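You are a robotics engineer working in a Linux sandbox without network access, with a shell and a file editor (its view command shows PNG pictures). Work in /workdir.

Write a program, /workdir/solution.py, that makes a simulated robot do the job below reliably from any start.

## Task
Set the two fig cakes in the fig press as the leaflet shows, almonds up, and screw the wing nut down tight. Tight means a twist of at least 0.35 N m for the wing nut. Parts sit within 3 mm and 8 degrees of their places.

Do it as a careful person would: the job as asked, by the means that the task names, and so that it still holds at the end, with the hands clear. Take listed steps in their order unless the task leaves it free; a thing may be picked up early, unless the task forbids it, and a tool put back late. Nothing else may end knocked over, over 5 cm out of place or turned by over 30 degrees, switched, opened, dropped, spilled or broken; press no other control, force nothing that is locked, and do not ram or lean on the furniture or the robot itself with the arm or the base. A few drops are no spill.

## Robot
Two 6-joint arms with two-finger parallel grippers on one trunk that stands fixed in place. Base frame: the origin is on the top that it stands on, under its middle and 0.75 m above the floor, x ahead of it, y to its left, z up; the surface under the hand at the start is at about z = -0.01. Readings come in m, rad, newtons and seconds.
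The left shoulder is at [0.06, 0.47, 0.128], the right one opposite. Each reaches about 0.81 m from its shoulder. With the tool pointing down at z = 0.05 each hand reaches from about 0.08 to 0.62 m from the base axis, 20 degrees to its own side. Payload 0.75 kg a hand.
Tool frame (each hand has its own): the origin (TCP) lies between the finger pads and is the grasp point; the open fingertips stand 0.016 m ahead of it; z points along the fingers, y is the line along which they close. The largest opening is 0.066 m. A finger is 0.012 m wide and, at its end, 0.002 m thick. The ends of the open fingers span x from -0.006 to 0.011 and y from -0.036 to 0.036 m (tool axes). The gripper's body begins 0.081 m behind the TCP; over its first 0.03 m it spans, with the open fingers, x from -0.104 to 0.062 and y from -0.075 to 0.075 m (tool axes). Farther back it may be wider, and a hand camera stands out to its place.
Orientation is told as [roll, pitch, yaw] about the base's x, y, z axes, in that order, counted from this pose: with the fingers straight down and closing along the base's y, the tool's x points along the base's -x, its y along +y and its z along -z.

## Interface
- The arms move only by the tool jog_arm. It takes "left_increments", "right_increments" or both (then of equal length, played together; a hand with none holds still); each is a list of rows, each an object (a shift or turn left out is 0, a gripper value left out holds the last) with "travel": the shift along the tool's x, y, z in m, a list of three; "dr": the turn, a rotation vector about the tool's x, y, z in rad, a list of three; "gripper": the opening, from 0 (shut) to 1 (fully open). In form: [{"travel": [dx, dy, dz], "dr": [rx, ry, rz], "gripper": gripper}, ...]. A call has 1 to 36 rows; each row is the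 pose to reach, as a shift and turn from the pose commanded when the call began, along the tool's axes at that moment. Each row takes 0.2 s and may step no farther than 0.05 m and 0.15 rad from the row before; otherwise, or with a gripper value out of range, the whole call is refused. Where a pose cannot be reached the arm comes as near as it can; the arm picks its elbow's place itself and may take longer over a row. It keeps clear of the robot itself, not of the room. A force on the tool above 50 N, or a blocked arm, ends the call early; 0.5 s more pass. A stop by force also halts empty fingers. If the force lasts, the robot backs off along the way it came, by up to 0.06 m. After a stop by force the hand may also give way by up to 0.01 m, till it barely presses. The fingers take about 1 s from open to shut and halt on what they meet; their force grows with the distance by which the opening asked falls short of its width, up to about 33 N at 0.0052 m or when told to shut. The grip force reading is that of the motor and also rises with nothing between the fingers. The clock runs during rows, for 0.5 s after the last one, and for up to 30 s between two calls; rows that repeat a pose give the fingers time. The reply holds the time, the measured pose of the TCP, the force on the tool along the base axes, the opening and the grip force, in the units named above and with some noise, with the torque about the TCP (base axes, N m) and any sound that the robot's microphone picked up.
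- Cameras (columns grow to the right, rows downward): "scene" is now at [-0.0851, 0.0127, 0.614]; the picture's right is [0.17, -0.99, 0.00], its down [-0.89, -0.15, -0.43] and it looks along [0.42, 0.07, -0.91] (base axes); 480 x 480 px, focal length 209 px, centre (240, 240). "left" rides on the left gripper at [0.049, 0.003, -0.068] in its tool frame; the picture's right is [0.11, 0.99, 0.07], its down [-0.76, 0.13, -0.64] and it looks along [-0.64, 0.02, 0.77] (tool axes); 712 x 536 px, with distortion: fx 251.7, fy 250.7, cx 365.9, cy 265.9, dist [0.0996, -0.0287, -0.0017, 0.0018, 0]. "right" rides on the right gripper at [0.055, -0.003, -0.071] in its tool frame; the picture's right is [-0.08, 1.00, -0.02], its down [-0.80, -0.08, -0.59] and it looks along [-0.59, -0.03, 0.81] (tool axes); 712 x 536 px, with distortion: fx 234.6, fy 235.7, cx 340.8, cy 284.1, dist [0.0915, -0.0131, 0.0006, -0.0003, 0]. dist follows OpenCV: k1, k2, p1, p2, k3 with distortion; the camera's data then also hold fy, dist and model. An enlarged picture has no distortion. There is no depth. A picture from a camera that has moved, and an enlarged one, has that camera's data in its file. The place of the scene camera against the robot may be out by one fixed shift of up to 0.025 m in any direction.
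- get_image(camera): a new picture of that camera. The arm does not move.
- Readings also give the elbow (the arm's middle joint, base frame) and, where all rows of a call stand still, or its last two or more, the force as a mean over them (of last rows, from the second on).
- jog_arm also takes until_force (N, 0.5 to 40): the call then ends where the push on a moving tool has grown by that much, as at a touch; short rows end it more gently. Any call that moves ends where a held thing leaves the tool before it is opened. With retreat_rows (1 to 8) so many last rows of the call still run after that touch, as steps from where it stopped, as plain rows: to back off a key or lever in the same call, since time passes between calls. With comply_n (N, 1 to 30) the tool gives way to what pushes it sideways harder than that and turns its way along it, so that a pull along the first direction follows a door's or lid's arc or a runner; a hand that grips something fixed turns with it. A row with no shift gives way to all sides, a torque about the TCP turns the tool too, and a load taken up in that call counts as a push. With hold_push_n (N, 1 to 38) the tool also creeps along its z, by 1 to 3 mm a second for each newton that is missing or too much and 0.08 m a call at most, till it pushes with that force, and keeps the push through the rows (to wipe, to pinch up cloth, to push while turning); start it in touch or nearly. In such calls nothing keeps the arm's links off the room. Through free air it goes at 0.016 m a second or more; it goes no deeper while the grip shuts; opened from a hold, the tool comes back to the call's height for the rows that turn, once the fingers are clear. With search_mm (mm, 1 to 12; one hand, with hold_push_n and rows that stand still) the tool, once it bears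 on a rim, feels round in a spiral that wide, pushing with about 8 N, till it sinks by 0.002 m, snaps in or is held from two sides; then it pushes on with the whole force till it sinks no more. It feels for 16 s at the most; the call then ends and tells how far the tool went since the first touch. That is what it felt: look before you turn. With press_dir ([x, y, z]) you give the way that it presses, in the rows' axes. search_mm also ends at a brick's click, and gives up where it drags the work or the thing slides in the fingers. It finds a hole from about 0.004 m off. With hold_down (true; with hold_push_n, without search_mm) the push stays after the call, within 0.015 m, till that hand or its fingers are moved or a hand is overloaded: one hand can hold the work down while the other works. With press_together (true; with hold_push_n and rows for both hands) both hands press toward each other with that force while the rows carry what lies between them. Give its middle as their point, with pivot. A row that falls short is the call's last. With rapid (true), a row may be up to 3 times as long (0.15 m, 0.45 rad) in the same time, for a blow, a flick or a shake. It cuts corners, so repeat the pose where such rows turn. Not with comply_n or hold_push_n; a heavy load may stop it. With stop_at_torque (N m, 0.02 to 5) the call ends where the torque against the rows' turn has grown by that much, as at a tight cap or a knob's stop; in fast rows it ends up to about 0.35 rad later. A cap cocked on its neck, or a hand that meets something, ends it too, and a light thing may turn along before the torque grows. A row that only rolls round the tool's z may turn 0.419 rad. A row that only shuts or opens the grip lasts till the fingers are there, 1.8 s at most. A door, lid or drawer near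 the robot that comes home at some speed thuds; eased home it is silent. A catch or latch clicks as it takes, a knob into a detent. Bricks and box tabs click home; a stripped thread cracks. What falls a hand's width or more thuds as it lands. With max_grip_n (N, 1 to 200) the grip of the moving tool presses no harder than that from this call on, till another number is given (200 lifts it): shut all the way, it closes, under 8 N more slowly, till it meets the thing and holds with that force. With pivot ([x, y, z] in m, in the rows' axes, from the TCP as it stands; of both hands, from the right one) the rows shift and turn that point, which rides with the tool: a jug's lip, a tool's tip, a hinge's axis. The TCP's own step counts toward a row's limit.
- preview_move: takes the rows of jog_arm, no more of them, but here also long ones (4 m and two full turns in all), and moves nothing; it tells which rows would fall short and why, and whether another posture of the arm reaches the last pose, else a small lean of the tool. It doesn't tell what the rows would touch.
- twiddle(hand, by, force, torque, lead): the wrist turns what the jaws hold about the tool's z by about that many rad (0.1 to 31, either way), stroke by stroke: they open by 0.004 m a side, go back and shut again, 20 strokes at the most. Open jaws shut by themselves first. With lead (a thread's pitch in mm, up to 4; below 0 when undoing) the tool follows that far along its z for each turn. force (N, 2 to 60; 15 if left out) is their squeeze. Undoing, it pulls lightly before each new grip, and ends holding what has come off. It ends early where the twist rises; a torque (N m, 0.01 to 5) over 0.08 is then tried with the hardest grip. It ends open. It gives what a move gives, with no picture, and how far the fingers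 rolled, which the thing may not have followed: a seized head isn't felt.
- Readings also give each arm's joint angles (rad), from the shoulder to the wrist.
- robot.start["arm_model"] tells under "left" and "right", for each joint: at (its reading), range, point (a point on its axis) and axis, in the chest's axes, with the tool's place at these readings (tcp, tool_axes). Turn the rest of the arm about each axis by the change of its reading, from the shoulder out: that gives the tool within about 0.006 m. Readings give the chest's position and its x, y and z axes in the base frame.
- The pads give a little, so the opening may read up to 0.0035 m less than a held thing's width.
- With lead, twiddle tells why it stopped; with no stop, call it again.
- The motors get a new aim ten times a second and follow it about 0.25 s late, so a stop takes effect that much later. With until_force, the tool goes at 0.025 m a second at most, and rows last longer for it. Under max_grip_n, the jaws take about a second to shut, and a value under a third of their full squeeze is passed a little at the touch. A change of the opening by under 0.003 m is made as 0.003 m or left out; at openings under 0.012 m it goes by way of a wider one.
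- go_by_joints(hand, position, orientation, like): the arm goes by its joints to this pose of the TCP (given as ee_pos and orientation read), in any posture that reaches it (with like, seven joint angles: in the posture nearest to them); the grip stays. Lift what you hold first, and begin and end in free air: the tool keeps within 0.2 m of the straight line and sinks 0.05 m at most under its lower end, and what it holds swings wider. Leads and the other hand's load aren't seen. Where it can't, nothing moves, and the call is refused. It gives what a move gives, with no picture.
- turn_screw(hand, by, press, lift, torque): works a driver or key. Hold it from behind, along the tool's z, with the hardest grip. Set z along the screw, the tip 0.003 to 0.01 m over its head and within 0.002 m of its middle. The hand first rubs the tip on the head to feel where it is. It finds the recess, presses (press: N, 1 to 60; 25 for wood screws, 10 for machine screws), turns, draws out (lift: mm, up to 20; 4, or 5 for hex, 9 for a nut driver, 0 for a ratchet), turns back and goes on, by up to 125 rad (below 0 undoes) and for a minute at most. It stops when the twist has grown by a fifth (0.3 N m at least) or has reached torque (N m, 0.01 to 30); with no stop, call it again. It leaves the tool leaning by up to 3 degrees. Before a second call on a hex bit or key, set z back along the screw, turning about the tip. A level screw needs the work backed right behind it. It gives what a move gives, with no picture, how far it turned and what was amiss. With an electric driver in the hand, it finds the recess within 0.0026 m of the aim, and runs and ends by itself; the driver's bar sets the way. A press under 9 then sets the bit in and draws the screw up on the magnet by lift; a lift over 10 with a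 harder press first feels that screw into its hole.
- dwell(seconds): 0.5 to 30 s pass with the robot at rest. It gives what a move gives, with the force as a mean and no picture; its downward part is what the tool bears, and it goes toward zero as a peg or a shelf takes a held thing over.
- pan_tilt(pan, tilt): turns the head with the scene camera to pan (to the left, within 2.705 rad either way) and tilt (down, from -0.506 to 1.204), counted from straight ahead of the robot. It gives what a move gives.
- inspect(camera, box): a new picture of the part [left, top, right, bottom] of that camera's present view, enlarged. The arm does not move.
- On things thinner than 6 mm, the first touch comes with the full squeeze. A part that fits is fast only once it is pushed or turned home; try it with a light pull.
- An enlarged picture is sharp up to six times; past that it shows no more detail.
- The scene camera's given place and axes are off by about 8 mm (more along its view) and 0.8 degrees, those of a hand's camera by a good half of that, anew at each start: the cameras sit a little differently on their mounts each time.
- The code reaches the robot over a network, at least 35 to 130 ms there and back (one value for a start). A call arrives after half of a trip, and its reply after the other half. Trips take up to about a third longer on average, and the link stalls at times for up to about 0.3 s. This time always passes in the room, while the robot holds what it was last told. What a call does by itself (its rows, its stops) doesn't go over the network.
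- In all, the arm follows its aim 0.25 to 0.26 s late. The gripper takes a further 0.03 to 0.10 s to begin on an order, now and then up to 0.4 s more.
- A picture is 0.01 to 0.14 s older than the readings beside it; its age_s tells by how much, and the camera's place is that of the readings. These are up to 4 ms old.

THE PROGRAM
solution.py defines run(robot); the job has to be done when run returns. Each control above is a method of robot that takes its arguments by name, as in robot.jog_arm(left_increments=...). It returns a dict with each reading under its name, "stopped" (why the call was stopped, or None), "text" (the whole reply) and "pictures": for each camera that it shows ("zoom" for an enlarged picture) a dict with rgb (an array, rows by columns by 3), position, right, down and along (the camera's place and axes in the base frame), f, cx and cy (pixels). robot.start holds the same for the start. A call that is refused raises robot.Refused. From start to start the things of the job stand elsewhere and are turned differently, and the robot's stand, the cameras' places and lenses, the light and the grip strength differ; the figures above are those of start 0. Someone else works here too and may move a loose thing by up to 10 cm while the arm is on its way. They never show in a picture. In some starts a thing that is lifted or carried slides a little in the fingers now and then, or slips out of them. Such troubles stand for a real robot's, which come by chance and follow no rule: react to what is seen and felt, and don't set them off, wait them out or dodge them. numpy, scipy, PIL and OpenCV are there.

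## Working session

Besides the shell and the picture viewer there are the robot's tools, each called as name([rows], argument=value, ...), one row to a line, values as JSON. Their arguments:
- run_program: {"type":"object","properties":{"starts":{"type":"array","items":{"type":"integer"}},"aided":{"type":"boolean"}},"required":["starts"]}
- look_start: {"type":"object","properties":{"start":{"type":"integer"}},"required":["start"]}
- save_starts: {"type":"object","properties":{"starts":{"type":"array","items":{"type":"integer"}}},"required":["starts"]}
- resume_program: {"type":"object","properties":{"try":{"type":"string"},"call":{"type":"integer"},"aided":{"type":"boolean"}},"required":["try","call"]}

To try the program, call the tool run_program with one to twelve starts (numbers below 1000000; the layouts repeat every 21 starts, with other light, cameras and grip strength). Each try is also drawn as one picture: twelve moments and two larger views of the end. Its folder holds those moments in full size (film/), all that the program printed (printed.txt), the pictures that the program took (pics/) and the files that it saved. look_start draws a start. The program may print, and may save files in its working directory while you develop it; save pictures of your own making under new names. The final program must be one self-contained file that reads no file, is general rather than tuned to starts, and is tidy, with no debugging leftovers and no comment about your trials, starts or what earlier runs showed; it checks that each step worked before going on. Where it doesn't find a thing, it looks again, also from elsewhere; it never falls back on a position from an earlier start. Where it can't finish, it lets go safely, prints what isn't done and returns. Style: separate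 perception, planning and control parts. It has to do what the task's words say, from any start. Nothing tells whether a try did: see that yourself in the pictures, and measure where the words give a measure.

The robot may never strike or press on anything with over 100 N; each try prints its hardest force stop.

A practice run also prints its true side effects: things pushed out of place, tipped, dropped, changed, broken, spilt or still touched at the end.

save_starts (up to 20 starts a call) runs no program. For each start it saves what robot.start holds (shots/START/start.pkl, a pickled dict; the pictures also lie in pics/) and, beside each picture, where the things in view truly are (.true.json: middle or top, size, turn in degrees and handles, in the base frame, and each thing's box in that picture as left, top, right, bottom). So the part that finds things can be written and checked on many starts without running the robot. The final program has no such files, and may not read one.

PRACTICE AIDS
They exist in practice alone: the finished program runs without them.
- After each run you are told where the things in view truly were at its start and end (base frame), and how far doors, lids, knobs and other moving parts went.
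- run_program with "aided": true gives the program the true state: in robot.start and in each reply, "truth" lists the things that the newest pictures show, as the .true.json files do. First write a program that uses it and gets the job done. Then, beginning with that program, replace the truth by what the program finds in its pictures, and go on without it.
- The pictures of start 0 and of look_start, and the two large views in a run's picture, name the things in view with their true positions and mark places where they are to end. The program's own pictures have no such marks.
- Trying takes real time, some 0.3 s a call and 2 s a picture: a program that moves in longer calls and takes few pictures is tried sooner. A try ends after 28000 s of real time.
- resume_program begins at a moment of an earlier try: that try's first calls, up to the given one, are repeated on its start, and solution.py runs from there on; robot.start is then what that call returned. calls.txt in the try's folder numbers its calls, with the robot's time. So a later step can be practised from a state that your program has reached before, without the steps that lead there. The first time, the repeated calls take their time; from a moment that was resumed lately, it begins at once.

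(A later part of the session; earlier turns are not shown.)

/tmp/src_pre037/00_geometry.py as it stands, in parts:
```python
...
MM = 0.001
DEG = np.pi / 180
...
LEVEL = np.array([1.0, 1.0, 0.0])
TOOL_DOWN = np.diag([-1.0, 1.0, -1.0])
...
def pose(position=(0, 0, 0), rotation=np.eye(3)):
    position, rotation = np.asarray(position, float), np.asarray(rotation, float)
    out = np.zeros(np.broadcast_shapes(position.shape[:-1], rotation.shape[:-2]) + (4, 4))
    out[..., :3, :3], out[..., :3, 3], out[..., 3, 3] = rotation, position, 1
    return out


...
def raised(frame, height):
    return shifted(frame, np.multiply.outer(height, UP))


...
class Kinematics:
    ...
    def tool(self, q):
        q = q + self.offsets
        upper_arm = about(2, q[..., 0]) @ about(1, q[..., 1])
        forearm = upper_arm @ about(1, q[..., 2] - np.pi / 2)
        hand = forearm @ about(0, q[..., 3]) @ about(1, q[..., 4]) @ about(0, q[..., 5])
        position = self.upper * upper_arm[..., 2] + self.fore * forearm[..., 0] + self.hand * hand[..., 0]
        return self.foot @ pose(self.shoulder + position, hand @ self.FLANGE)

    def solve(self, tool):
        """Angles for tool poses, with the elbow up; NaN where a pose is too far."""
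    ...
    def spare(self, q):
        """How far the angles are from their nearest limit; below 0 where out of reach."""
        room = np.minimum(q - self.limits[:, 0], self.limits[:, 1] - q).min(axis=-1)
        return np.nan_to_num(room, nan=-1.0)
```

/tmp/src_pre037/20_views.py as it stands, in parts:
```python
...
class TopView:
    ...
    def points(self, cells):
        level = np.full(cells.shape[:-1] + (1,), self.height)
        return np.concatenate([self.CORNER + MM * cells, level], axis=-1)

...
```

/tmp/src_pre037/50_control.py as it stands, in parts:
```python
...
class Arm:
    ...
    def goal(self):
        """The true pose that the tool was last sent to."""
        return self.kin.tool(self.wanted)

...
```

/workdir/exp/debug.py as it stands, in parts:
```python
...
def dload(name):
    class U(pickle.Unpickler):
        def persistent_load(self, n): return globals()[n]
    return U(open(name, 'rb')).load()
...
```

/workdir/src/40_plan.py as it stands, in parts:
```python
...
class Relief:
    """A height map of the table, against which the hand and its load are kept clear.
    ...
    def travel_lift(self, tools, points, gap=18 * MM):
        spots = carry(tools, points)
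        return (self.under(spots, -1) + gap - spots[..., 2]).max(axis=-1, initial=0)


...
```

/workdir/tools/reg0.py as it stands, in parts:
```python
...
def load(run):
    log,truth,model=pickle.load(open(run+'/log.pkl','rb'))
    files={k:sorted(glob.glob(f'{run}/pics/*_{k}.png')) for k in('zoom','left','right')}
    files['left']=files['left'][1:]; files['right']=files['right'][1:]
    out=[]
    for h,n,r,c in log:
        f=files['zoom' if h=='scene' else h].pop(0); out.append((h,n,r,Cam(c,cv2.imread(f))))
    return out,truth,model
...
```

run_program(starts=[142,48,70,150,152,154,157,159,161,163], aided=true)

```text
start 142: the program ran to its end; ended at 1419 s after 1208 calls; force stops 0; side effects: none; picture: runs/037_start142/film.png
truly, at the start (base frame, m): press base middle [0.212, 0.089, 0.082], turned -100.0 degrees; steel mould middle [0.16, 0.352, 0.017], turned -85.0 degrees; fig cake middle [0.15, -0.141, 0.016], turned -152.0 degrees; wooden follower middle [0.246, 0.311, 0.016], turned -92.0 degrees; steel mould middle [0.283, -0.088, 0.017], turned -85.0 degrees; fig cake middle [0.124, -0.245, 0.016], turned 54.0 degrees; wooden follower middle [0.278, -0.206, 0.016], turned -34.0 degrees; press bar middle [0.431, -0.099, 0.001], turned -152.0 degrees; press spring middle [0.422, 0.419, 0.016], turned -45.0 degrees; brass washer middle [0.382, 0.386, 0.016], turned 47.0 degrees; wing nut middle [0.349, 0.306, 0.014], turned -110.0 degrees; fig board middle [0.142, -0.202, -0.004], turned -95.0 degrees; leaflet middle [0.562, 0.307, 0.132], turned -105.0 degrees; peg board middle [0.382, 0.386, 0.004], turned -120.0 degrees
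truly, at the end (base frame, m): press base middle [0.212, 0.088, 0.082], turned -100.0 degrees; steel mould middle [0.226, 0.162, 0.047], turned -3.0 degrees; wooden follower middle [0.226, 0.162, 0.082], turned -100.0 degrees; steel mould middle [0.199, 0.014, 0.047], turned -110.0 degrees; wooden follower middle [0.198, 0.014, 0.083], turned 80.0 degrees; press bar middle [0.212, 0.088, 0.104], turned -101.0 degrees; press spring middle [0.211, 0.088, 0.13], turned -105.0 degrees; brass washer middle [0.212, 0.088, 0.149], turned -132.0 degrees; wing nut middle [0.212, 0.088, 0.165], turned 88.0 degrees; stoneware crock middle [0.468, -0.445, 0.068], turned -120.0 degrees; peg board middle [0.381, 0.386, 0.004], turned -121.0 degrees; leaflet middle [0.562, 0.307, 0.132], turned -105.0 degrees; fig board middle [0.142, -0.203, -0.004], turned -95.0 degrees
1206  watch q=0.51 d=[ 1.   0.1 -1.6] r=[ 0.   0.  -0.2]
Done: the press is assembled and its nut is tight.
1208  end t=1700 cpu=175

start 48: the program ran to its end; ended at 1463 s after 1228 calls; force stops 0; side effects: none; picture: runs/037_start48/film.png
truly, at the start (base frame, m): press base middle [0.262, 0.089, 0.077], turned -89.0 degrees; steel mould middle [0.081, 0.314, 0.017], turned -93.0 degrees; fig cake middle [0.29, 0.467, 0.018], turned 3.0 degrees; wooden follower middle [0.234, -0.147, 0.016], turned -134.0 degrees; steel mould middle [0.172, 0.328, 0.017], turned -115.0 degrees; fig cake middle [0.271, 0.381, 0.018], turned -73.0 degrees; wooden follower middle [0.359, -0.105, 0.016], turned 18.0 degrees; press bar middle [0.486, -0.032, 0.002], turned -98.0 degrees; press spring middle [0.101, -0.101, 0.016], turned -35.0 degrees; brass washer middle [0.093, -0.159,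 0.015], turned -76.0 degrees; wing nut middle [0.073, -0.236, 0.014], turned -117.0 degrees; fig board middle [0.277, 0.418, -0.002], turned -86.0 degrees; peg board middle [0.093, -0.159, 0.005], turned -85.0 degrees; leaflet middle [0.536, 0.462, 0.13], turned -95.0 degrees; stoneware crock middle [0.581, -0.303, 0.069], turned -82.0 degrees
truly, at the end (base frame, m): press base middle [0.262, 0.09, 0.077], turned -89.0 degrees; steel mould middle [0.263, 0.019, 0.045], turned -135.0 degrees; fig cake middle [0.263, 0.019, 0.041], turned 76.0 degrees; wooden follower middle [0.263, 0.019, 0.078], turned -89.0 degrees; steel mould middle [0.261, 0.16, 0.045], turned -22.0 degrees; fig cake middle [0.262, 0.159, 0.041], turned -10.0 degrees; wooden follower middle [0.261, 0.16, 0.078], turned 91.0 degrees; press bar middle [0.262, 0.09, 0.098], turned -89.0 degrees; press spring middle [0.263, 0.09, 0.122], turned 87.0 degrees; brass washer middle [0.262, 0.09, 0.14], turned -46.0 degrees; wing nut middle [0.262, 0.09, 0.155], turned 62.0 degrees; fig board middle [0.277, 0.418, -0.002], turned -86.0 degrees; leaflet middle [0.536, 0.462, 0.13], turned -95.0 degrees
1226  watch q=0.53 d=[ 0.8  1.6 -1.7] r=[ 0.   0.  -0.8]
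Done: the press is assembled and its nut is tight.
1228  end t=1709 cpu=190

start 70: the program ran to its end; ended at 1537 s after 1266 calls; force stops 0; side effects: none; picture: runs/037_start70/film.png
truly, at the start (base frame, m): press base middle [0.18, 0.083, 0.084], turned -98.0 degrees; steel mould middle [0.039, 0.314, 0.021], turned -62.0 degrees; fig cake middle [0.214, -0.206, 0.02], turned 111.0 degrees; wooden follower middle [0.31, -0.083, 0.02], turned -85.0 degrees; steel mould middle [0.252, 0.319, 0.021], turned -66.0 degrees; fig cake middle [0.198, -0.13, 0.02], turned 126.0 degrees; wooden follower middle [0.394, -0.215, 0.02], turned -6.0 degrees; press bar middle [0.387, -0.045, 0.006], turned -104.0 degrees; press spring middle [0.356, 0.216, 0.02], turned 104.0 degrees; brass washer middle [0.354, 0.255, 0.02], turned 104.0 degrees; wing nut middle [0.345, 0.33, 0.018], turned -53.0 degrees; fig board middle [0.199, -0.173, 0.001], turned 91.0 degrees; peg board middle [0.354, 0.255, 0.009], turned 92.0 degrees; stoneware crock middle [0.585, -0.284, 0.068], turned -77.0 degrees; leaflet middle [0.584, 0.355, 0.12], turned -92.0 degrees
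truly, at the end (base frame, m): press base middle [0.179, 0.083, 0.084], turned -98.0 degrees; steel mould middle [0.189, 0.155, 0.051], turned 64.0 degrees; wooden follower middle [0.189, 0.155, 0.084], turned -98.0 degrees; steel mould middle [0.168, 0.01, 0.051], turned -153.0 degrees; wooden follower middle [0.168, 0.01, 0.085], turned -98.0 degrees; press bar middle [0.179, 0.082, 0.105], turned -98.0 degrees; press spring middle [0.179, 0.083, 0.13], turned -70.0 degrees; brass washer middle [0.179, 0.083, 0.148], turned 74.0 degrees; wing nut middle [0.179, 0.083, 0.164], turned -119.0 degrees; peg board middle [0.354, 0.255, 0.009], turned 92.0 degrees; leaflet middle [0.584, 0.355, 0.12], turned -92.0 degrees; fig board middle [0.199, -0.173, 0.001], turned 91.0 degrees
1264  watch q=0.52 d=[-0.4  0.   0.1] r=[ 0.   0.  -0.4]
Done: the press is assembled and its nut is tight.
1266  end t=1923 cpu=191

start 150: the program ran to its end; ended at 1433 s after 1271 calls; force stops 0; side effects: none; picture: runs/037_start150/film.png
truly, at the start (base frame, m): press base middle [0.169, 0.049, 0.082], turned -101.0 degrees; steel mould middle [0.066, 0.306, 0.021], turned -128.0 degrees; fig cake middle [0.007, -0.153, 0.021], turned -87.0 degrees; wooden follower middle [0.244, -0.142, 0.02], turned -138.0 degrees; steel mould middle [0.185, 0.249, 0.021], turned -118.0 degrees; fig cake middle [0.04, -0.25, 0.021], turned -148.0 degrees; wooden follower middle [0.169, -0.311, 0.02], turned -32.0 degrees; press bar middle [0.322, -0.2, 0.006], turned -105.0 degrees; press spring middle [0.322, 0.325, 0.02], turned -128.0 degrees; brass washer middle [0.332, 0.247, 0.02], turned 101.0 degrees; wing nut middle [0.342, 0.155, 0.018], turned 6.0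 degrees; peg board middle [0.332, 0.247, 0.009], turned -88.0 degrees; leaflet middle [0.567, 0.291, 0.124], turned -111.0 degrees; fig board middle [0.029, -0.194, 0.002], turned -74.0 degrees; stoneware crock middle [0.401, -0.458, 0.072], turned -150.0 degrees
truly, at the end (base frame, m): press base middle [0.169, 0.051, 0.082], turned -101.0 degrees; steel mould middle [0.184, 0.122, 0.05], turned -78.0 degrees; wooden follower middle [0.184, 0.121, 0.084], turned -101.0 degrees; steel mould middle [0.156, -0.018, 0.05], turned 156.0 degrees; wooden follower middle [0.156, -0.018, 0.083], turned 79.0 degrees; press bar middle [0.17, 0.052, 0.104], turned -101.0 degrees; press spring middle [0.17, 0.052, 0.128], turned 135.0 degrees; brass washer middle [0.17, 0.051, 0.146], turned 72.0 degrees; wing nut middle [0.169, 0.051, 0.162], turned 1.0 degrees; stoneware crock middle [0.401, -0.458, 0.072], turned -150.0 degrees; peg board middle [0.331, 0.247, 0.009], turned -88.0 degrees; leaflet middle [0.567, 0.291, 0.124], turned -111.0 degrees
1269  watch q=0.60 d=[-0.5  0.2  0.9] r=[ 0.   0.  -0.3]
Done: the press is assembled and its nut is tight.
1271  end t=1766 cpu=152

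start 152: the program ran to its end; ended at 1573 s after 1226 calls; force stops 0; side effects: none; picture: runs/037_start152/film.png
truly, at the start (base frame, m): press base middle [0.142, 0.02, 0.076], turned -95.0 degrees; steel mould middle [0.117, 0.328, 0.016], turned -62.0 degrees; fig cake middle [0.307, 0.242, 0.017], turned -8.0 degrees; wooden follower middle [0.277, -0.097, 0.015], turned -109.0 degrees; steel mould middle [0.09, 0.23, 0.016], turned -134.0 degrees; fig cake middle [0.298, 0.149, 0.017], turned 9.0 degrees; wooden follower middle [0.235, -0.263, 0.015], turned -39.0 degrees; press bar middle [0.327, -0.174, 0.001], turned -99.0 degrees; press spring middle [0.134, -0.173, 0.015], turned -115.0 degrees; brass washer middle [0.133, -0.237, 0.015], turned -106.0 degrees; wing nut middle [0.126, -0.302, 0.013], turned -37.0 degrees; fig board middle [0.301, 0.194, -0.002], turned -80.0 degrees; peg board middle [0.133, -0.237, 0.004], turned -91.0 degrees; leaflet middle [0.498, 0.332, 0.121], turned -92.0 degrees; stoneware crock middle [0.415, -0.457, 0.06], turned -145.0 degrees
truly, at the end (base frame, m): press base middle [0.142, 0.021, 0.076], turned -96.0 degrees; steel mould middle [0.148, 0.09, 0.044], turned 51.0 degrees; wooden follower middle [0.148, 0.089, 0.077], turned -95.0 degrees; steel mould middle [0.135, -0.048, 0.044], turned -96.0 degrees; wooden follower middle [0.136, -0.047, 0.077], turned -96.0 degrees; press bar middle [0.142, 0.02, 0.096], turned -95.0 degrees; press spring middle [0.143, 0.02, 0.12], turned 45.0 degrees; brass washer middle [0.143, 0.02, 0.137], turned -96.0 degrees; wing nut middle [0.142, 0.02, 0.153], turned -86.0 degrees; stoneware crock middle [0.415, -0.457, 0.06], turned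 -145.0 degrees; leaflet middle [0.498, 0.332, 0.121], turned -92.0 degrees; peg board middle [0.132, -0.242, 0.004], turned -91.0 degrees; fig board middle [0.301, 0.194, -0.002], turned -80.0 degrees
1224  watch q=0.57 d=[ 0.8  1.1 -0.5] r=[ 0.   0.  -0.3]
Done: the press is assembled and its nut is tight.
1226  end t=1976 cpu=264

start 154: the program ran to its end; ended at 1830 s after 1674 calls; force stops 0; side effects: none; picture: runs/037_start154/film.png
truly, at the start (base frame, m): press base middle [0.18, 0.083, 0.084], turned -98.0 degrees; steel mould middle [0.039, 0.314, 0.021], turned -62.0 degrees; fig cake middle [0.214, -0.206, 0.02], turned 111.0 degrees; wooden follower middle [0.31, -0.083, 0.02], turned -85.0 degrees; steel mould middle [0.252, 0.319, 0.021], turned -66.0 degrees; fig cake middle [0.198, -0.13, 0.02], turned 126.0 degrees; wooden follower middle [0.394, -0.215, 0.02], turned -6.0 degrees; press bar middle [0.387, -0.045, 0.006], turned -104.0 degrees; press spring middle [0.356, 0.216, 0.02], turned 104.0 degrees; brass washer middle [0.354, 0.255, 0.02], turned 104.0 degrees; wing nut middle [0.345, 0.33, 0.018], turned -53.0 degrees; fig board middle [0.199, -0.173, 0.001], turned 91.0 degrees; peg board middle [0.354, 0.255, 0.009], turned 92.0 degrees; stoneware crock middle [0.585, -0.284, 0.068], turned -77.0 degrees; leaflet middle [0.584, 0.355, 0.12], turned -92.0 degrees
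truly, at the end (base frame, m): press base middle [0.179, 0.084, 0.084], turned -98.0 degrees; steel mould middle [0.189, 0.155, 0.051], turned 79.0 degrees; fig cake middle [0.169, 0.012, 0.046], turned -102.0 degrees; wooden follower middle [0.189, 0.156, 0.084], turned -99.0 degrees; steel mould middle [0.169, 0.011, 0.051], turned 153.0 degrees; fig cake middle [0.188, 0.156, 0.046], turned -95.0 degrees; wooden follower middle [0.169, 0.012, 0.085], turned 82.0 degrees; press bar middle [0.179, 0.084, 0.105], turned -98.0 degrees; press spring middle [0.179, 0.084, 0.13], turned -61.0 degrees; brass washer middle [0.18, 0.084, 0.148], turned 66.0 degrees; wing nut middle [0.179, 0.084, 0.164], turned -132.0 degrees; peg board middle [0.354, 0.255, 0.009], turned 92.0 degrees; leaflet middle [0.584, 0.355, 0.12], turned -92.0 degrees; fig board middle [0.199, -0.173, 0.001], turned 91.0 degrees
1672  watch q=0.56 d=[-0.8 -0.3  0.7] r=[ 0.   0.  -0.6]
Done: the press is assembled and its nut is tight.
1674  end t=2198 cpu=200

start 157: the program ran to its end; ended at 1732 s after 1395 calls; force stops 0; side effects: none; picture: runs/037_start157/film.png
truly, at the start (base frame, m): press base middle [0.139, 0.027, 0.082], turned -103.0 degrees; steel mould middle [0.18, 0.3, 0.018], turned -85.0 degrees; fig cake middle [0.311, 0.316, 0.018], turned -24.0 degrees; wooden follower middle [0.289, -0.062, 0.017], turned -146.0 degrees; steel mould middle [0.282, 0.077, 0.018], turned -108.0 degrees; fig cake middle [0.267, 0.234, 0.018], turned 103.0 degrees; wooden follower middle [0.297, -0.258, 0.017], turned -65.0 degrees; press bar middle [0.408, -0.132, 0.002], turned -100.0 degrees; press spring middle [0.094, -0.173, 0.017], turned -102.0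 degrees; brass washer middle [0.052, -0.234, 0.017], turned 55.0 degrees; wing nut middle [0.021, -0.312, 0.015], turned -21.0 degrees; leaflet middle [0.469, 0.268, 0.128], turned -99.0 degrees; fig board middle [0.29, 0.266, -0.002], turned -99.0 degrees; peg board middle [0.052, -0.234, 0.006], turned -113.0 degrees; stoneware crock middle [0.477, -0.489, 0.07], turned -50.0 degrees
truly, at the end (base frame, m): press base middle [0.141, 0.028, 0.082], turned -104.0 degrees; steel mould middle [0.158, 0.101, 0.048], turned 124.0 degrees; fig cake middle [0.123, -0.044, 0.044], turned -179.0 degrees; wooden follower middle [0.158, 0.101, 0.083], turned -104.0 degrees; steel mould middle [0.124, -0.045, 0.048], turned 149.0 degrees; fig cake middle [0.158, 0.101, 0.044], turned 87.0 degrees; wooden follower middle [0.124, -0.045, 0.083], turned -103.0 degrees; press bar middle [0.141, 0.027, 0.105], turned -103.0 degrees; press spring middle [0.141, 0.029, 0.13], turned -144.0 degrees; brass washer middle [0.142, 0.028, 0.149], turned 41.0 degrees; wing nut middle [0.141, 0.028, 0.166], turned -76.0 degrees; stoneware crock middle [0.477, -0.489, 0.07], turned -50.0 degrees; fig board middle [0.29, 0.266, -0.002], turned -99.0 degrees; leaflet middle [0.469, 0.268, 0.128], turned -99.0 degrees; peg board middle [0.052, -0.235, 0.006], turned -114.0 degrees
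1393  watch q=0.57 d=[0.  0.7 0.1] r=[ 0.   0.  -0.5]
Done: the press is assembled and its nut is tight.
1395  end t=2187 cpu=309

start 159: the program ran to its end; ended at 290 s after 252 calls; force stops 0; side effects: fig mould0 is still touched; picture: runs/037_start159/film.png
truly, at the start (base frame, m): press base middle [0.227, 0.045, 0.079], turned -109.0 degrees; steel mould middle [0.228, 0.377, 0.017], turned -141.0 degrees; fig cake middle [0.454, 0.263, 0.017], turned -107.0 degrees; wooden follower middle [0.291, -0.13, 0.016], turned -144.0 degrees; steel mould middle [0.28, 0.273, 0.017], turned -104.0 degrees; fig cake middle [0.423, 0.17, 0.017], turned -89.0 degrees; wooden follower middle [0.3, -0.243, 0.016], turned 5.0 degrees; press bar middle [0.441, -0.122, 0.002], turned -71.0 degrees; press spring middle [0.137, -0.116, 0.016], turned 36.0 degrees; brass washer middle [0.114, -0.198, 0.016], turned 85.0 degrees; wing nut middle [0.1, -0.259, 0.014], turned -47.0 degrees; fig board middle [0.445, 0.227, -0.002], turned -96.0 degrees; peg board middle [0.114, -0.198, 0.005], turned -113.0 degrees; leaflet middle [0.653, 0.228, 0.115], turned -112.0 degrees; stoneware crock middle [0.457, -0.501, 0.06], turned -117.0 degrees
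truly, at the end (base frame, m): press base middle [0.227, 0.045, 0.079], turned -109.0 degrees; steel mould middle [0.344, 0.442, 0.201], turned 70.0 degrees; fig cake middle [0.454, 0.263, 0.017], turned -107.0 degrees; wooden follower middle [0.291, -0.13, 0.016], turned -144.0 degrees; steel mould middle [0.28, 0.273, 0.017], turned -104.0 degrees; fig cake middle [0.423, 0.17, 0.017], turned -89.0 degrees; wooden follower middle [0.3, -0.243, 0.016], turned 5.0 degrees; press bar middle [0.441, -0.122, 0.002], turned -71.0 degrees; press spring middle [0.137, -0.116, 0.016], turned 36.0 degrees; brass washer middle [0.114, -0.198, 0.016], turned 85.0 degrees; wing nut middle [0.1, -0.259, 0.014], turned -47.0 degrees; fig board middle [0.445, 0.227, -0.002], turned -96.0 degrees; stoneware crock middle [0.457, -0.501, 0.06], turned -117.0 degrees; leaflet middle [0.653, 0.228, 0.115], turned -112.0 degrees
Not done: a nut is not in the press.
Not done: the nut is not tight.
 252  end t=493 cpu=93

start 161: the program ran to its end; ended at 1128 s after 1126 calls; force stops 0; side effects: none; picture: runs/037_start161/film.png
truly, at the start (base frame, m): press base middle [0.214, 0.113, 0.074], turned -93.0 degrees; steel mould middle [0.312, -0.096, 0.015], turned -125.0 degrees; fig cake middle [0.362, 0.4, 0.015], turned -19.0 degrees; wooden follower middle [0.217, 0.353, 0.014], turned -147.0 degrees; steel mould middle [0.112, 0.3, 0.015], turned -86.0 degrees; fig cake middle [0.353, 0.33, 0.015], turned 107.0 degrees; wooden follower middle [0.308, -0.181, 0.014], turned 9.0 degrees; press bar middle [0.417, -0.09, 0.001], turned -88.0 degrees; press spring middle [0.183, -0.06, 0.014], turned -171.0 degrees; brass washer middle [0.18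, -0.137, 0.014], turned -107.0 degrees; wing nut middle [0.177, -0.22, 0.012], turned -45.0 degrees; leaflet middle [0.574, 0.372, 0.12], turned -97.0 degrees; fig board middle [0.35, 0.364, -0.003], turned -94.0 degrees; peg board middle [0.18, -0.137, 0.004], turned -89.0 degrees
truly, at the end (base frame, m): press base middle [0.211, 0.114, 0.074], turned -96.0 degrees; steel mould middle [0.204, 0.046, 0.043], turned 34.0 degrees; fig cake middle [0.203, 0.046, 0.039], turned -66.0 degrees; wooden follower middle [0.218, 0.181, 0.075], turned 84.0 degrees; steel mould middle [0.218, 0.181, 0.043], turned 57.0 degrees; fig cake middle [0.219, 0.18, 0.039], turned 110.0 degrees; wooden follower middle [0.204, 0.047, 0.075], turned 84.0 degrees; press bar middle [0.282, 0.107, 0.001], turned -94.0 degrees; press spring middle [0.183, -0.06, 0.014], turned -171.0 degrees; brass washer middle [0.18, -0.137, 0.014], turned -107.0 degrees; wing nut middle [0.177, -0.22, 0.012], turned -45.0 degrees; fig board middle [0.35, 0.364, -0.003], turned -93.0 degrees; stoneware crock middle [0.544, -0.406, 0.065], turned -115.0 degrees; leaflet middle [0.574, 0.372, 0.12], turned -97.0 degrees
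Not done: a nut is not in the press.
Not done: the nut is not tight.
1126  end t=1397 cpu=250

start 163: the program ran to its end; ended at 1554 s after 1276 calls; force stops 0; side effects: none; picture: runs/037_start163/film.png
truly, at the start (base frame, m): press base middle [0.212, 0.089, 0.082], turned -100.0 degrees; steel mould middle [0.161, 0.352, 0.017], turned -85.0 degrees; fig cake middle [0.15, -0.141, 0.016], turned -152.0 degrees; wooden follower middle [0.246, 0.311, 0.016], turned -92.0 degrees; steel mould middle [0.283, -0.088, 0.017], turned -85.0 degrees; fig cake middle [0.123, -0.245, 0.016], turned 54.0 degrees; wooden follower middle [0.278, -0.206, 0.016], turned -34.0 degrees; press bar middle [0.431, -0.099, 0.001], turned -152.0 degrees; press spring middle [0.422, 0.418, 0.016], turned -45.0 degrees; brass washer middle [0.382, 0.385, 0.016], turned 47.0 degrees; wing nut middle [0.349, 0.306, 0.014], turned -110.0 degrees; fig board middle [0.142, -0.203, -0.004], turned -95.0 degrees; leaflet middle [0.562, 0.307, 0.132], turned -105.0 degrees; peg board middle [0.382, 0.385, 0.004], turned -120.0 degrees
truly, at the end (base frame, m): press base middle [0.212, 0.089, 0.082], turned -100.0 degrees; steel mould middle [0.226, 0.163, 0.047], turned -5.0 degrees; wooden follower middle [0.226, 0.163, 0.083], turned -100.0 degrees; steel mould middle [0.199, 0.014, 0.047], turned 95.0 degrees; wooden follower middle [0.199, 0.015, 0.083], turned 80.0 degrees; press bar middle [0.212, 0.089, 0.104], turned -100.0 degrees; press spring middle [0.213, 0.088, 0.13], turned 74.0 degrees; brass washer middle [0.212, 0.089, 0.149], turned -7.0 degrees; wing nut middle [0.212, 0.089, 0.165], turned -89.0 degrees; stoneware crock middle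 [0.468, -0.445, 0.068], turned -120.0 degrees; peg board middle [0.381, 0.387, 0.004], turned -120.0 degrees; leaflet middle [0.562, 0.307, 0.132], turned -105.0 degrees; fig board middle [0.142, -0.203, -0.004], turned -95.0 degrees
1274  watch q=0.60 d=[0.5 0.2 0.1] r=[ 0.   0.  -0.2]
Done: the press is assembled and its nut is tight.
1276  end t=1946 cpu=259
```

```bash
cd /workdir; for s in 142 48 70 150 152 154 157 163; do echo "== $s"; grep "DROPS\|Setback\|AXIAL\|TRUTH" runs/037_start$s/out.txt | cut -c1-130 | awk '!seen[substr($0,6)]++ || /Setback/' | tr '\n' '|'; echo; done
```

```text
== 142
   0  DROPS [np.str_('washer'), np.str_('spring')]|Setback: the follower is not where it was expected.| 686    TRUTH [([0.379, 0.275, 0.007], -79.0, 0)]|Setback: the spring slipped out of the left hand.| 819    TRUTH [([0.262, 0.063, 0.024], -2.0, 0)]|Setback: the washer slipped out of the left hand.|
== 48
   0  DROPS [np.str_('cake'), np.str_('nut')]| 270    TRUTH [([0.265, 0.259, 0.007], 43.0, 0), ([0.271, 0.381, 0.018], -73.0, 0)]|Setback: the cake slipped out of the left hand.| 912   TRUTH [([0.117, -0.017, 0.006], -69.0, 0)]|Setback: the nut slipped out of the right hand.|
== 70
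   0  DROPS [np.str_('spring'), np.str_('nut')]|Setback: the mould slipped out of the left hand.| 716    TRUTH [([0.281, 0.183, 0.005], 88.0, 90)]|Setback: the spring slipped out of the left hand.| 932    TRUTH [([0.319, 0.235, 0.018], -70.0, 0)]|Setback: the nut slipped out of the left hand.|
== 150
   0  DROPS [np.str_('mould'), np.str_('spring')]| 137    TRUTH [([0.027, 0.3, 0.021], 158.0, 180), ([0.186, 0.249, 0.021], -118.0, 0)]|Setback: the mould slipped out of the left hand.| 771    TRUTH [([0.193, 0.201, 0.012], 116.0, 0)]|Setback: the spring slipped out of the left hand.|
== 152
   0  DROPS [np.str_('spring'), np.str_('nut')]| 633    TRUTH [([0.118, -0.158, 0.009], -164.0, 90)]|Setback: the spring slipped out of the right hand.| 661   AXIAL spring| 893   TRUTH [([0.146, -0.215, 0.013], -125.0, 0)]|Setback: the nut slipped out of the right hand.|
== 154
   0  DROPS [np.str_('cake'), np.str_('mould')]| 140    TRUTH [([0.039, 0.314, 0.021], -62.0, 0), ([0.259, 0.295, 0.021], -50.0, 0)]|Setback: the mould slipped out of the left hand.|Setback: the mould slipped out of the left hand.| 394    TRUTH [([0.214, -0.206, 0.02], 111.0, 0), ([0.197, -0.082, 0.018], 126.0, 18)]|Setback: the cake slipped out of the left hand.|Setback: the bar did not go in.|Setback: the bar did not go in.|Setback: the spring slid in the fingers.|
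== 157
   0  DROPS [np.str_('cake'), np.str_('mould')]| 132    TRUTH [([0.139, 0.227, 0.024], -177.0, 90), ([0.282, 0.077, 0.018], -108.0, 0)]|Setback: the mould slipped out of the left hand.| 160   AXIAL mould| 380    TRUTH []|Setback: the cake slipped out of the left hand.|Setback: the follower slipped out of the left hand.|Setback: the nut is not where it was expected.|
== 163
   0  DROPS [np.str_('spring'), np.str_('nut')]|Setback: something is in the way of the right hand.| 714    TRUTH [([0.334, 0.176, 0.0], -108.0, 90)]|Setback: the spring slipped out of the left hand.| 742   AXIAL spring| 976    TRUTH [([0.291, 0.295, 0.006], -108.0, 6)]|Setback: the nut slipped out of the left hand.|
```

```bash
cd /workdir && cut -c1-230 runs/037_start159/out.txt | sed -n 1,70p
```

```text
   0  DROPS [np.str_('mould'), np.str_('follower')]
  89   polish -> [342, 200, 217, 241, 139, 110, 292, 295, 163, 354, 222, 280, 268, 208, 117, 421, 449, 228] [-1.4  0.1 -0.3  1.9 -2.6  0.4] [ 0.5 -0.2  0.1 -4.2  1.  -0.2]
 114  prepare -> scale 1.033 table -7.2 leaflet [663 217 119] t0 q0.79, crock [ 449 -504   64] t0 q0.42, fig board [454 220  -2] t0 q0.53, peg board [ 114 -200    5] t0 q0.71, bar [ 442 -128    2] t0 q0.61, mould [235 371  21] t0 
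 114  fill ======== mould 70  t=284 cpu=50
 114   next_move -> left cost 0.2 lean 10 w 60.7 to [256.4 108.6  21.5]
 116   watch q=0.62 d=[-0.4 -0.5  0.7] r=[ 0.  0. -0.]
 122   fit#1 mould q=0.57 d=[ 1.3  2.  -2.6] r=[0. 0. 0.]
 122   fit#2 mould q=0.61 d=[ 1.2  2.  -2.5] r=[-0.3  0.3  0. ]
 122   next_move -> left cost 0.2 lean 10 w 60.7 to [256.4 108.6  21.5]
 125   fit#3 mould q=0.59 d=[ 0.1 -0.2  0. ] r=[0. 0. 0.]
 125   fit#4 mould q=0.60 d=[ 0.1 -0.2  0. ] r=[0. 0. 0.]
 138   approach ->  | 330:1.9/-1.7/-5 330:1.6/-1.5/-4 330:0.2/1.4/5 330:1.8/1.7/3 77:1.3/0.5/4 69:1.6/1.9/4 65:0.8/0.7/4 62:0.3/0.2/4 58:0.2/-0.2/4 54:0.4/-0.1/6 50:0.3/-0.0/5 46:0.4/0.0/4 42:1.2/-1.0/3 41:0.6/-0.4/2 40:0.3/0.3/3 
 139   grip -> w=60.1 f=22.7
 143   rise ->  | 41:2.0/-2.1/-6 45:0.8/-1.8/-6 51:0.7/-0.7/-7 58:0.8/-0.6/-7 F=[-0.5  0.1 -7.1]
 145    fit#5 mould q=0.69 d=[ 0.1  0.3 -0.2] r=[-0.2 -0.1 -0.1]
 145    fit#6 mould q=0.69 d=[ 0.1  0.3 -0.2] r=[-0.2 -0.1 -0.1]
 145   see_load -> [(array([ 0.7,  0.3, 20.6]), array([ 10.5,  -0.2, -56.3]), 'w', 60.1)]
 146    watch q=0.62 d=[-0.5 -0.4  0.8] r=[ 0.  0. -0.]
 147    DROP mould at [260.9 329.4 110.9]
 151    TRUTH [([0.345, 0.442, 0.023], 70.0, 90), ([0.28, 0.273, 0.017], -104.0, 0)]
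 152    TRUTH [([0.345, 0.442, 0.023], 70.0, 90), ([0.28, 0.273, 0.017], -104.0, 0)]
 152    TROUBLE the mould slipped out of the left hand 
Setback: the mould slipped out of the left hand.
 152   recover 
 154    watch q=0.62 d=[-0.5 -0.5  0.8] r=[ 0.  0. -0.]
 180  recover -> scale 1.033 table -7.2 mould [352 434  26] t91 q0.55, spring [ 138 -119   19] t0 q0.67, washer [ 115 -201   16] t0 q0.69, nut [  99 -261   16] t0 q0.56, follower [ 300 -248   17] t0 q0.56, follower [ 293 -135   17
 180  fill ======== mould 70  t=388 cpu=70
 180   next_move -> left cost 4.0 lean 130 w 60.7 to [256.4 108.7  21.5]
 182   watch q=0.58 d=[-0.5 -0.5  0.7] r=[ 0.   0.  -0.1]
 188   fit#7 mould q=0.64 d=[-0.  0. -0.] r=[0. 0. 0.]
 188   next_move -> left cost 4.0 lean -50 w 60.7 to [256.4 108.7  21.5]
 191   fit#8 mould q=0.55 d=[-0.1  0.1  0. ] r=[0. 0. 0.]
 191   fit#9 mould q=0.55 d=[-0.1  0.1  0. ] r=[0. 0. 0.]
 207   approach ->  | 82:0.6/-1.1/-1 76:1.8/0.7/4 72:0.3/-0.2/3 70:0.3/0.7/3 66:1.0/-0.6/1 62:1.0/1.0/4 58:0.5/0.2/3 54:0.6/-0.2/3 50:0.6/-0.1/3 46:0.5/-0.0/3 42:0.2/-0.1/4 38:0.5/0.2/3 34:0.3/-0.3/3 30:0.2/0.6/4 29:0.3/-0.3/3 F=[
 208   grip -> w=60.1 f=21.9
 212   rise ->  | 32:0.4/-2.8/-5 36:0.9/-1.8/-6 42:0.2/-1.6/-6 49:0.4/-0.7/-6 F=[-1.1  0.5 -6.4]
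 214    fit#10 mould q=0.77 d=[ 0.3  0.2 -0.3] r=[-0.   0.1  0.1]
 214    fit#11 mould q=0.77 d=[ 0.3  0.2 -0.3] r=[-0.   0.1  0.1]
 214   see_load -> [(array([10.8,  0.2, 16.1]), array([-43.8,  -0.1, -37. ]), 'w', 60.1)]
 215    watch q=0.61 d=[-0.5 -0.5  0.7] r=[ 0.   0.  -0.1]
 215    TROUBLE there is no clear way for the arm 
Setback: there is no clear way for the arm.
 215   recover 
 223    rise ->  | 52:1.6/-1.0/-6 56:0.8/-1.5/-6 62:0.3/-0.5/-7 71:0.9/-0.4/-6 84:0.3/-0.2/-7 99:0.4/-0.4/-6 208:0.9/-0.5/-6 F=[ 0.4  0.1 -6.1]
 224    watch q=0.60 d=[-0.4 -0.4  0.7] r=[ 0.   0.  -0.1]
 224    TROUBLE there is no clear way for the arm 
Setback: there is no clear way for the arm.
 224   recover 
 226    watch q=0.59 d=[-0.6 -0.5  0.8] r=[ 0.   0.  -0.1]
 226    TROUBLE there is no clear way for the arm 
Setback: there is no clear way for the arm.
 226   recover 
 228    watch q=0.60 d=[-0.5 -0.5  0.7] r=[ 0.   0.  -0.1]
 228    TROUBLE there is no clear way for the arm 
Setback: there is no clear way for the arm.
 228   recover 
 230    watch q=0.60 d=[-0.5 -0.5  0.8] r=[ 0.   0.  -0.1]
 230    TROUBLE there is no clear way for the arm 
Setback: there is no clear way for the arm.
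 230   recover 
 232    watch q=0.60 d=[-0.5 -0.5  0.7] r=[ 0.   0.  -0.1]
 232    TROUBLE there is no clear way for the arm 
Setback: there is no clear way for the arm.
 232   recover 
 234    watch q=0.59 d=[-0.4 -0.4  0.6] r=[ 0.   0.  -0.1]
 234    TROUBLE there is no clear way for the arm 
Setback: there is no clear way for the arm.
 234   recover 
 236    watch q=0.60 d=[-0.5 -0.5  0.8] r=[ 0.   0.  -0.1]
 236    TROUBLE there is no clear way for the arm 
```

```bash
cd /workdir && grep "DROP\|TROUBLE\|AXIAL\|TRUTH\|recover ->\|next_move\|fill" runs/037_start161/out.txt | cut -c1-200 | head -50
```

```text
   0  DROPS [np.str_('cake'), np.str_('bar')]
 110  fill ======== mould 70  t=257 cpu=48
 110   next_move -> left cost 0.2 lean 10 w 56.9 to [220.3 177.3  20.3]
 118   TROUBLE the mould is not where it was expected 330:0.7/-1.4/-5 330:3.8/-0.0/5 330:0.9/0.9/4 330:1.0/4.2/4
 142  recover -> scale 0.968 table -7.8 mould [ 37 272  19] t0 q0.64, spring [184 -62  15] t0 q0.71, washer [ 180 -138   16] t0 q0.74, nut [ 177 -220   15] t0 q0.66, follower [220 350  16] t0 q0.54, f
 142  fill ======== mould 70  t=317 cpu=65
 142   next_move -> left cost 0.2 lean 10 w 56.9 to [220.3 177.4  20.3]
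 150   next_move -> left cost 0.2 lean 10 w 56.9 to [220.3 177.4  20.3]
 212  fill ======== mould -70  t=394 cpu=69
 212   next_move -> right cost 0.3 lean 10 w 56.9 to [211.4  44.2  19.7]
 223   next_move -> right cost 0.3 lean 10 w 56.9 to [211.4  44.2  19.7]
 286  fill ======== cake 70  t=471 cpu=74
 286   next_move -> left cost 0.8 lean 10 w 48.4 to [220.3 178.2  25.6]
 298   next_move -> left cost 0.8 lean 10 w 48.4 to [220.3 178.2  25.6]
 319    DROP cake at [320.1 295.2  83. ]
 323    TRUTH [([0.32, 0.29, 0.015], 40.0, 0), ([0.353, 0.33, 0.015], 107.0, 0)]
 324    TRUTH [([0.32, 0.29, 0.015], 40.0, 0), ([0.353, 0.33, 0.015], 107.0, 0)]
 324    TROUBLE the cake slipped out of the left hand 
 348  recover -> scale 0.968 table -7.8 cake [321 287  18] t0 q0.65, spring [184 -62  15] t0 q0.71, washer [ 180 -138   16] t0 q0.74, nut [ 177 -220   15] t0 q0.66, follower [220 350  16] t0 q0.54, fo
 348  fill ======== cake 70  t=564 cpu=105
 348   next_move -> left cost 0.8 lean 10 w 48.4 to [220.8 179.   25.6]
 356   next_move -> left cost 0.8 lean 10 w 48.4 to [220.8 179.   25.6]
 419  fill ======== cake -70  t=642 cpu=110
 419   next_move -> left cost 0.8 lean 10 w 48.4 to [212.2  43.7  25.6]
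 427   next_move -> left cost 0.8 lean 10 w 48.4 to [212.2  43.7  25.6]
 486  fill ======== follower 70  t=714 cpu=115
 486   next_move -> left cost 0.0 lean 0 w 38.5 to [220.8 179.   52.7]
 494   next_move -> left cost 0.0 lean 0 w 38.5 to [220.8 179.   52.7]
 557  fill ======== follower -70  t=787 cpu=120
 557   next_move -> right cost 0.4 lean -10 w 38.5 to [212.2  43.7  52.7]
 568   next_move -> right cost 0.4 lean -10 w 38.5 to [212.2  43.7  52.7]
 633  fill ======== bar 0  t=858 cpu=125
 633   next_move -> right cost 3.3 lean -30 w 19.4 to [216.5 111.3  85.6]
 641   next_move -> right cost 3.3 lean -30 w 19.4 to [216.5 111.3  85.6]
 665    DROP bar at [283.8 106.8 152.1]
 669    TRUTH [([0.277, 0.108, 0.001], -93.0, 0)]
 670    TRUTH [([0.277, 0.108, 0.001], -93.0, 0)]
 670    TROUBLE the bar slipped out of the right hand 
 694  recover -> scale 0.968 table -7.8 bar [283  82  15] t19 q0.49, spring [184 -62  15] t0 q0.71, washer [ 180 -138   16] t0 q0.74, nut [ 177 -220   15] t0 q0.66, base [216 111  74] t0 q0.56
 694  fill ======== bar 0  t=938 cpu=147
 694    TROUBLE there is no way to move the bar 
 703    TROUBLE there is no way to move the bar 
 727  recover -> scale 0.968 table -7.8 bar [254 119  42] t22 q0.54, spring [184 -62  15] t0 q0.71, washer [ 180 -138   16] t0 q0.74, nut [ 177 -220   15] t0 q0.66, base [216 111  74] t0 q0.56
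 727  fill ======== bar 0  t=982 cpu=156
 727   next_move -> left cost 3.3 lean 0 w 19.4 to [216.1 111.3  85.6]
 735   TROUBLE the bar is not where it was expected 
 759  recover -> scale 0.968 table -7.8 bar [283  82  15] t19 q0.48, spring [184 -62  15] t0 q0.71, washer [ 180 -138   16] t0 q0.74, nut [ 177 -220   15] t0 q0.66, base [216 111  74] t0 q0.56
 759  fill ======== bar 0  t=1020 cpu=165
 759   next_move -> left cost 2.7 lean 10 w 19.4 to [216.  111.3  85.6]
 767    TROUBLE there is no way to move the bar 
```

```bash
cd /workdir; sed -n '/ 694  fill/,/ 767    TROUBLE/p' runs/037_start161/out.txt | grep -v watch | cut -c1-150; cat src/00_geometry.py | sed -n '/^class Kinematics/,$p'
```

```text
 694  fill ======== bar 0  t=938 cpu=147
 694    TROUBLE there is no way to move the bar 
 703   fit#92 bar q=0.21 d=[ 4.7  0.8 -4.6] r=[ 0.  0. -1.]
 703   fit#93 bar q=0.74 d=[ -8.1   0.7 -10.4] r=[-6.9 -3.  -4.4]
 703   fit#94 bar q=0.74 d=[-0.  -0.4 -0. ] r=[-0.1 -0.  -0. ]
 703    TROUBLE there is no way to move the bar 
Setback: there is no way to move the bar.
 703   recover 
 727  recover -> scale 0.968 table -7.8 bar [254 119  42] t22 q0.54, spring [184 -62  15] t0 q0.71, washer [ 180 -138   16] t0 q0.74, nut [ 177 -220  
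 727  fill ======== bar 0  t=982 cpu=156
 727   next_move -> left cost 3.3 lean 0 w 19.4 to [216.1 111.3  85.6]
 735   fit#95 bar q=0.25 d=[-0.2  1.  -0.9] r=[ 0.  -0.  -5.9]
 735   fit#96 bar q=0.25 d=[  5.6  12.9 -12. ] r=[-9.3 12.1 -6.2]
 735   TROUBLE the bar is not where it was expected 
Setback: the bar is not where it was expected.
 735   recover 
 759  recover -> scale 0.968 table -7.8 bar [283  82  15] t19 q0.48, spring [184 -62  15] t0 q0.71, washer [ 180 -138   16] t0 q0.74, nut [ 177 -220  
 759  fill ======== bar 0  t=1020 cpu=165
 759   next_move -> left cost 2.7 lean 10 w 19.4 to [216.  111.3  85.6]
 767   fit#97 bar q=0.26 d=[-1.7  0.8 -2.4] r=[ 0.   0.  -9.4]
 767   fit#98 bar q=0.57 d=[-7.6  8.7 -6. ] r=[-6.7 17.4 -3.2]
 767   fit#99 bar q=0.57 d=[-0.   0.2 -0. ] r=[ 0.  0. -0.]
 767    TROUBLE there is no way to move the bar 
class Kinematics:
    """One arm. Its angles: waist, shoulder, elbow, forearm roll, wrist pitch, wrist roll."""

    FLANGE = np.array([[0.0, 0, 1], [0, 1, 0], [-1, 0, 0]])

    def __init__(self, model, chest):
        self.offsets, self.foot, self.flawless = np.zeros(6), np.eye(4), self
        real = [i for i, axis in enumerate(model["axis"]) if np.any(axis)]
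        points = np.array(model["point"])[real] + chest
        tool = pose(np.add(model["tcp"], chest), np.transpose(model["tool_axes"]))
        self.shoulder = points[1]
        self.upper = np.linalg.norm(points[2] - points[1])
        self.fore = np.linalg.norm(points[4] - points[2])
        self.hand = np.linalg.norm(tool[:3, 3] - points[4])
        angles = self.solve(tool)
        nudged = self.tool(angles + 0.1 * np.eye(6))[:, :3, :3]
        axes = turn_vector(nudged @ tool[:3, :3].T)
        sign = np.sign(np.sum(axes * np.array(model["axis"])[real], axis=1))
        spans = np.array(model["range"])[real] - np.array(model["at"])[real, None]
        self.limits = np.sort(angles[:, None] + sign[:, None] * spans, axis=1)

    def with_errors(self, offsets, shift, tilt):
        """The same arm with its joints' zeros off, and its foot shifted and tilted."""
        arm = copy.copy(self)
        arm.offsets = offsets
        arm.foot = pose(self.shoulder + shift, turn([*tilt, 0])) @ pose(-self.shoulder)
        return arm

    def tool(self, q):
        q = q + self.offsets
        upper_arm = about(2, q[..., 0]) @ about(1, q[..., 1])
        forearm = upper_arm @ about(1, q[..., 2] - np.pi / 2)
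        hand = forearm @ about(0, q[..., 3]) @ about(1, q[..., 4]) @ about(0, q[..., 5])
        position = self.upper * upper_arm[..., 2] + self.fore * forearm[..., 0] + self.hand * hand[..., 0]
        return self.foot @ pose(self.shoulder + position, hand @ self.FLANGE)

    def solve(self, tool):
        """Angles for tool poses, with the elbow up; NaN where a pose is too far."""
        tool = inverse(self.foot) @ tool
        wrist = tool[..., :3, 3] - self.hand * tool[..., :3, 2] - self.shoulder
        waist = np.arctan2(wrist[..., 1], wrist[..., 0])
        out, high = np.hypot(wrist[..., 0], wrist[..., 1]), wrist[..., 2]
        cos = (out ** 2 + high ** 2 - self.upper ** 2 - self.fore ** 2) / (2 * self.upper * self.fore)
        elbow = np.arccos(np.where(np.abs(cos) < 1, cos, np.nan))
        shoulder = np.arctan2(out, high) - np.arctan2(
            self.fore * np.sin(elbow), self.upper + self.fore * cos)
        forearm = about(2, waist) @ about(1, shoulder + elbow - np.pi / 2)
        m = np.swapaxes(forearm, -1, -2) @ tool[..., :3, :3] @ self.FLANGE.T
        return np.stack([waist, shoulder, elbow, np.arctan2(m[..., 1, 0], -m[..., 2, 0]),
                         np.arctan2(np.hypot(m[..., 1, 0], m[..., 2, 0]), m[..., 0, 0]),
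                         np.arctan2(m[..., 0, 1], m[..., 0, 2])], axis=-1) - self.offsets

    def spare(self, q):
        """How far the angles are from their nearest limit; below 0 where out of reach."""
        room = np.minimum(q - self.limits[:, 0], self.limits[:, 1] - q).min(axis=-1)
        return np.nan_to_num(room, nan=-1.0)
```

```bash
cd /workdir && cat > /tmp/r1.py <<'EOF'
exec(open('/workdir/tools/load.py').read())
for c in (215,224):
    job=dload('/workdir/runs/037_start159/ck_%d.pkl'%c)[0]; a=job.arms['left']; kin=a.kin
    home = pose(kin.shoulder * LEVEL + (0.18, 0, 0.33), TOOL_DOWN)
    print(c,'q',a.wanted/DEG,'goal',a.goal[:3,3]/MM,'z',a.goal[:3,2].round(2).tolist(),'spare',kin.spare(a.wanted),'home',kin.solve(home)/DEG)
    shares = np.linspace(0, 1, 11); R=Relief(job.world)
    direct = kin.tool(a.wanted + shares[:, None] * (kin.solve(home) - a.wanted)); L=R.travel_lift(direct,a.points())
    print(L/MM); print(kin.solve(raised(direct,L))/DEG); print(kin.spare(kin.solve(raised(direct,L))).round(2).tolist())
print(kin.__dict__.keys())
EOF
OMP_NUM_THREADS=1 python3 /tmp/r1.py
```

```text
215 q [-9.3 38.3 85.2  4.1 98.8  7.8] goal [371.7 430.3  49. ] z [-0.6, 0.22, -0.77] spare 0.4746439878769533 home [  2.3 -18.7  86.9  -2.  114.6   0.4]
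[158.6 127.2  96.2  70.9  41.6  13.6   0.    0.    0.    0.    0. ]
[[ -9.3  27.7  69.6   5.2 124.8  11. ]
 [ -8.1  25.5  70.7   4.3 122.1   9.4]
 [ -7.   22.5  72.9   3.4 118.9   7.9]
 [ -5.8  18.8  75.2   2.6 116.4   6.6]
 [ -4.7  14.5  79.2   1.8 112.8   5.4]
 [ -3.5   9.6  83.7   1.1 109.2   4.2]
 [ -2.3   4.1  86.3   0.4 108.3   3.4]
 [ -1.2  -1.6  86.4  -0.2 109.8   2.6]
 [ -0.   -7.3  86.6  -0.8 111.4   1.9]
 [  1.1 -13.   86.8  -1.4 113.    1.2]
 [  2.3 -18.7  86.9  -2.  114.6   0.4]]
[0.02, 0.07, 0.12, 0.17, 0.23, 0.29, 0.31, 0.28, 0.25, 0.23, 0.2]
224 q [ -9.3  27.7  69.6   5.2 124.8  11. ] goal [371.7 430.3 207.7] z [-0.6, 0.22, -0.77] spare 0.019497947498577695 home [  2.3 -18.7  86.9  -2.  114.6   0.4]
[0. 0. 0. 0. 0. 0. 0. 0. 0. 0. 0.]
[[ -9.3  27.7  69.6   5.2 124.8  11. ]
 [ -8.1  23.1  71.3   4.5 123.8   9.9]
 [ -7.   18.5  73.1   3.8 122.8   8.9]
 [ -5.8  13.8  74.8   3.  121.8   7.8]
 [ -4.6   9.2  76.5   2.3 120.7   6.7]
 [ -3.5   4.5  78.3   1.6 119.7   5.7]
 [ -2.3  -0.1  80.    0.9 118.7   4.6]
 [ -1.2  -4.7  81.7   0.1 117.7   3.6]
 [ -0.   -9.4  83.5  -0.6 116.6   2.5]
 [  1.1 -14.   85.2  -1.3 115.6   1.5]
 [  2.3 -18.7  86.9  -2.  114.6   0.4]]
[0.02, 0.04, 0.06, 0.07, 0.09, 0.11, 0.13, 0.14, 0.16, 0.18, 0.2]
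dict_keys(['offsets', 'foot', 'flawless', 'shoulder', 'upper', 'fore', 'hand', 'limits'])
```

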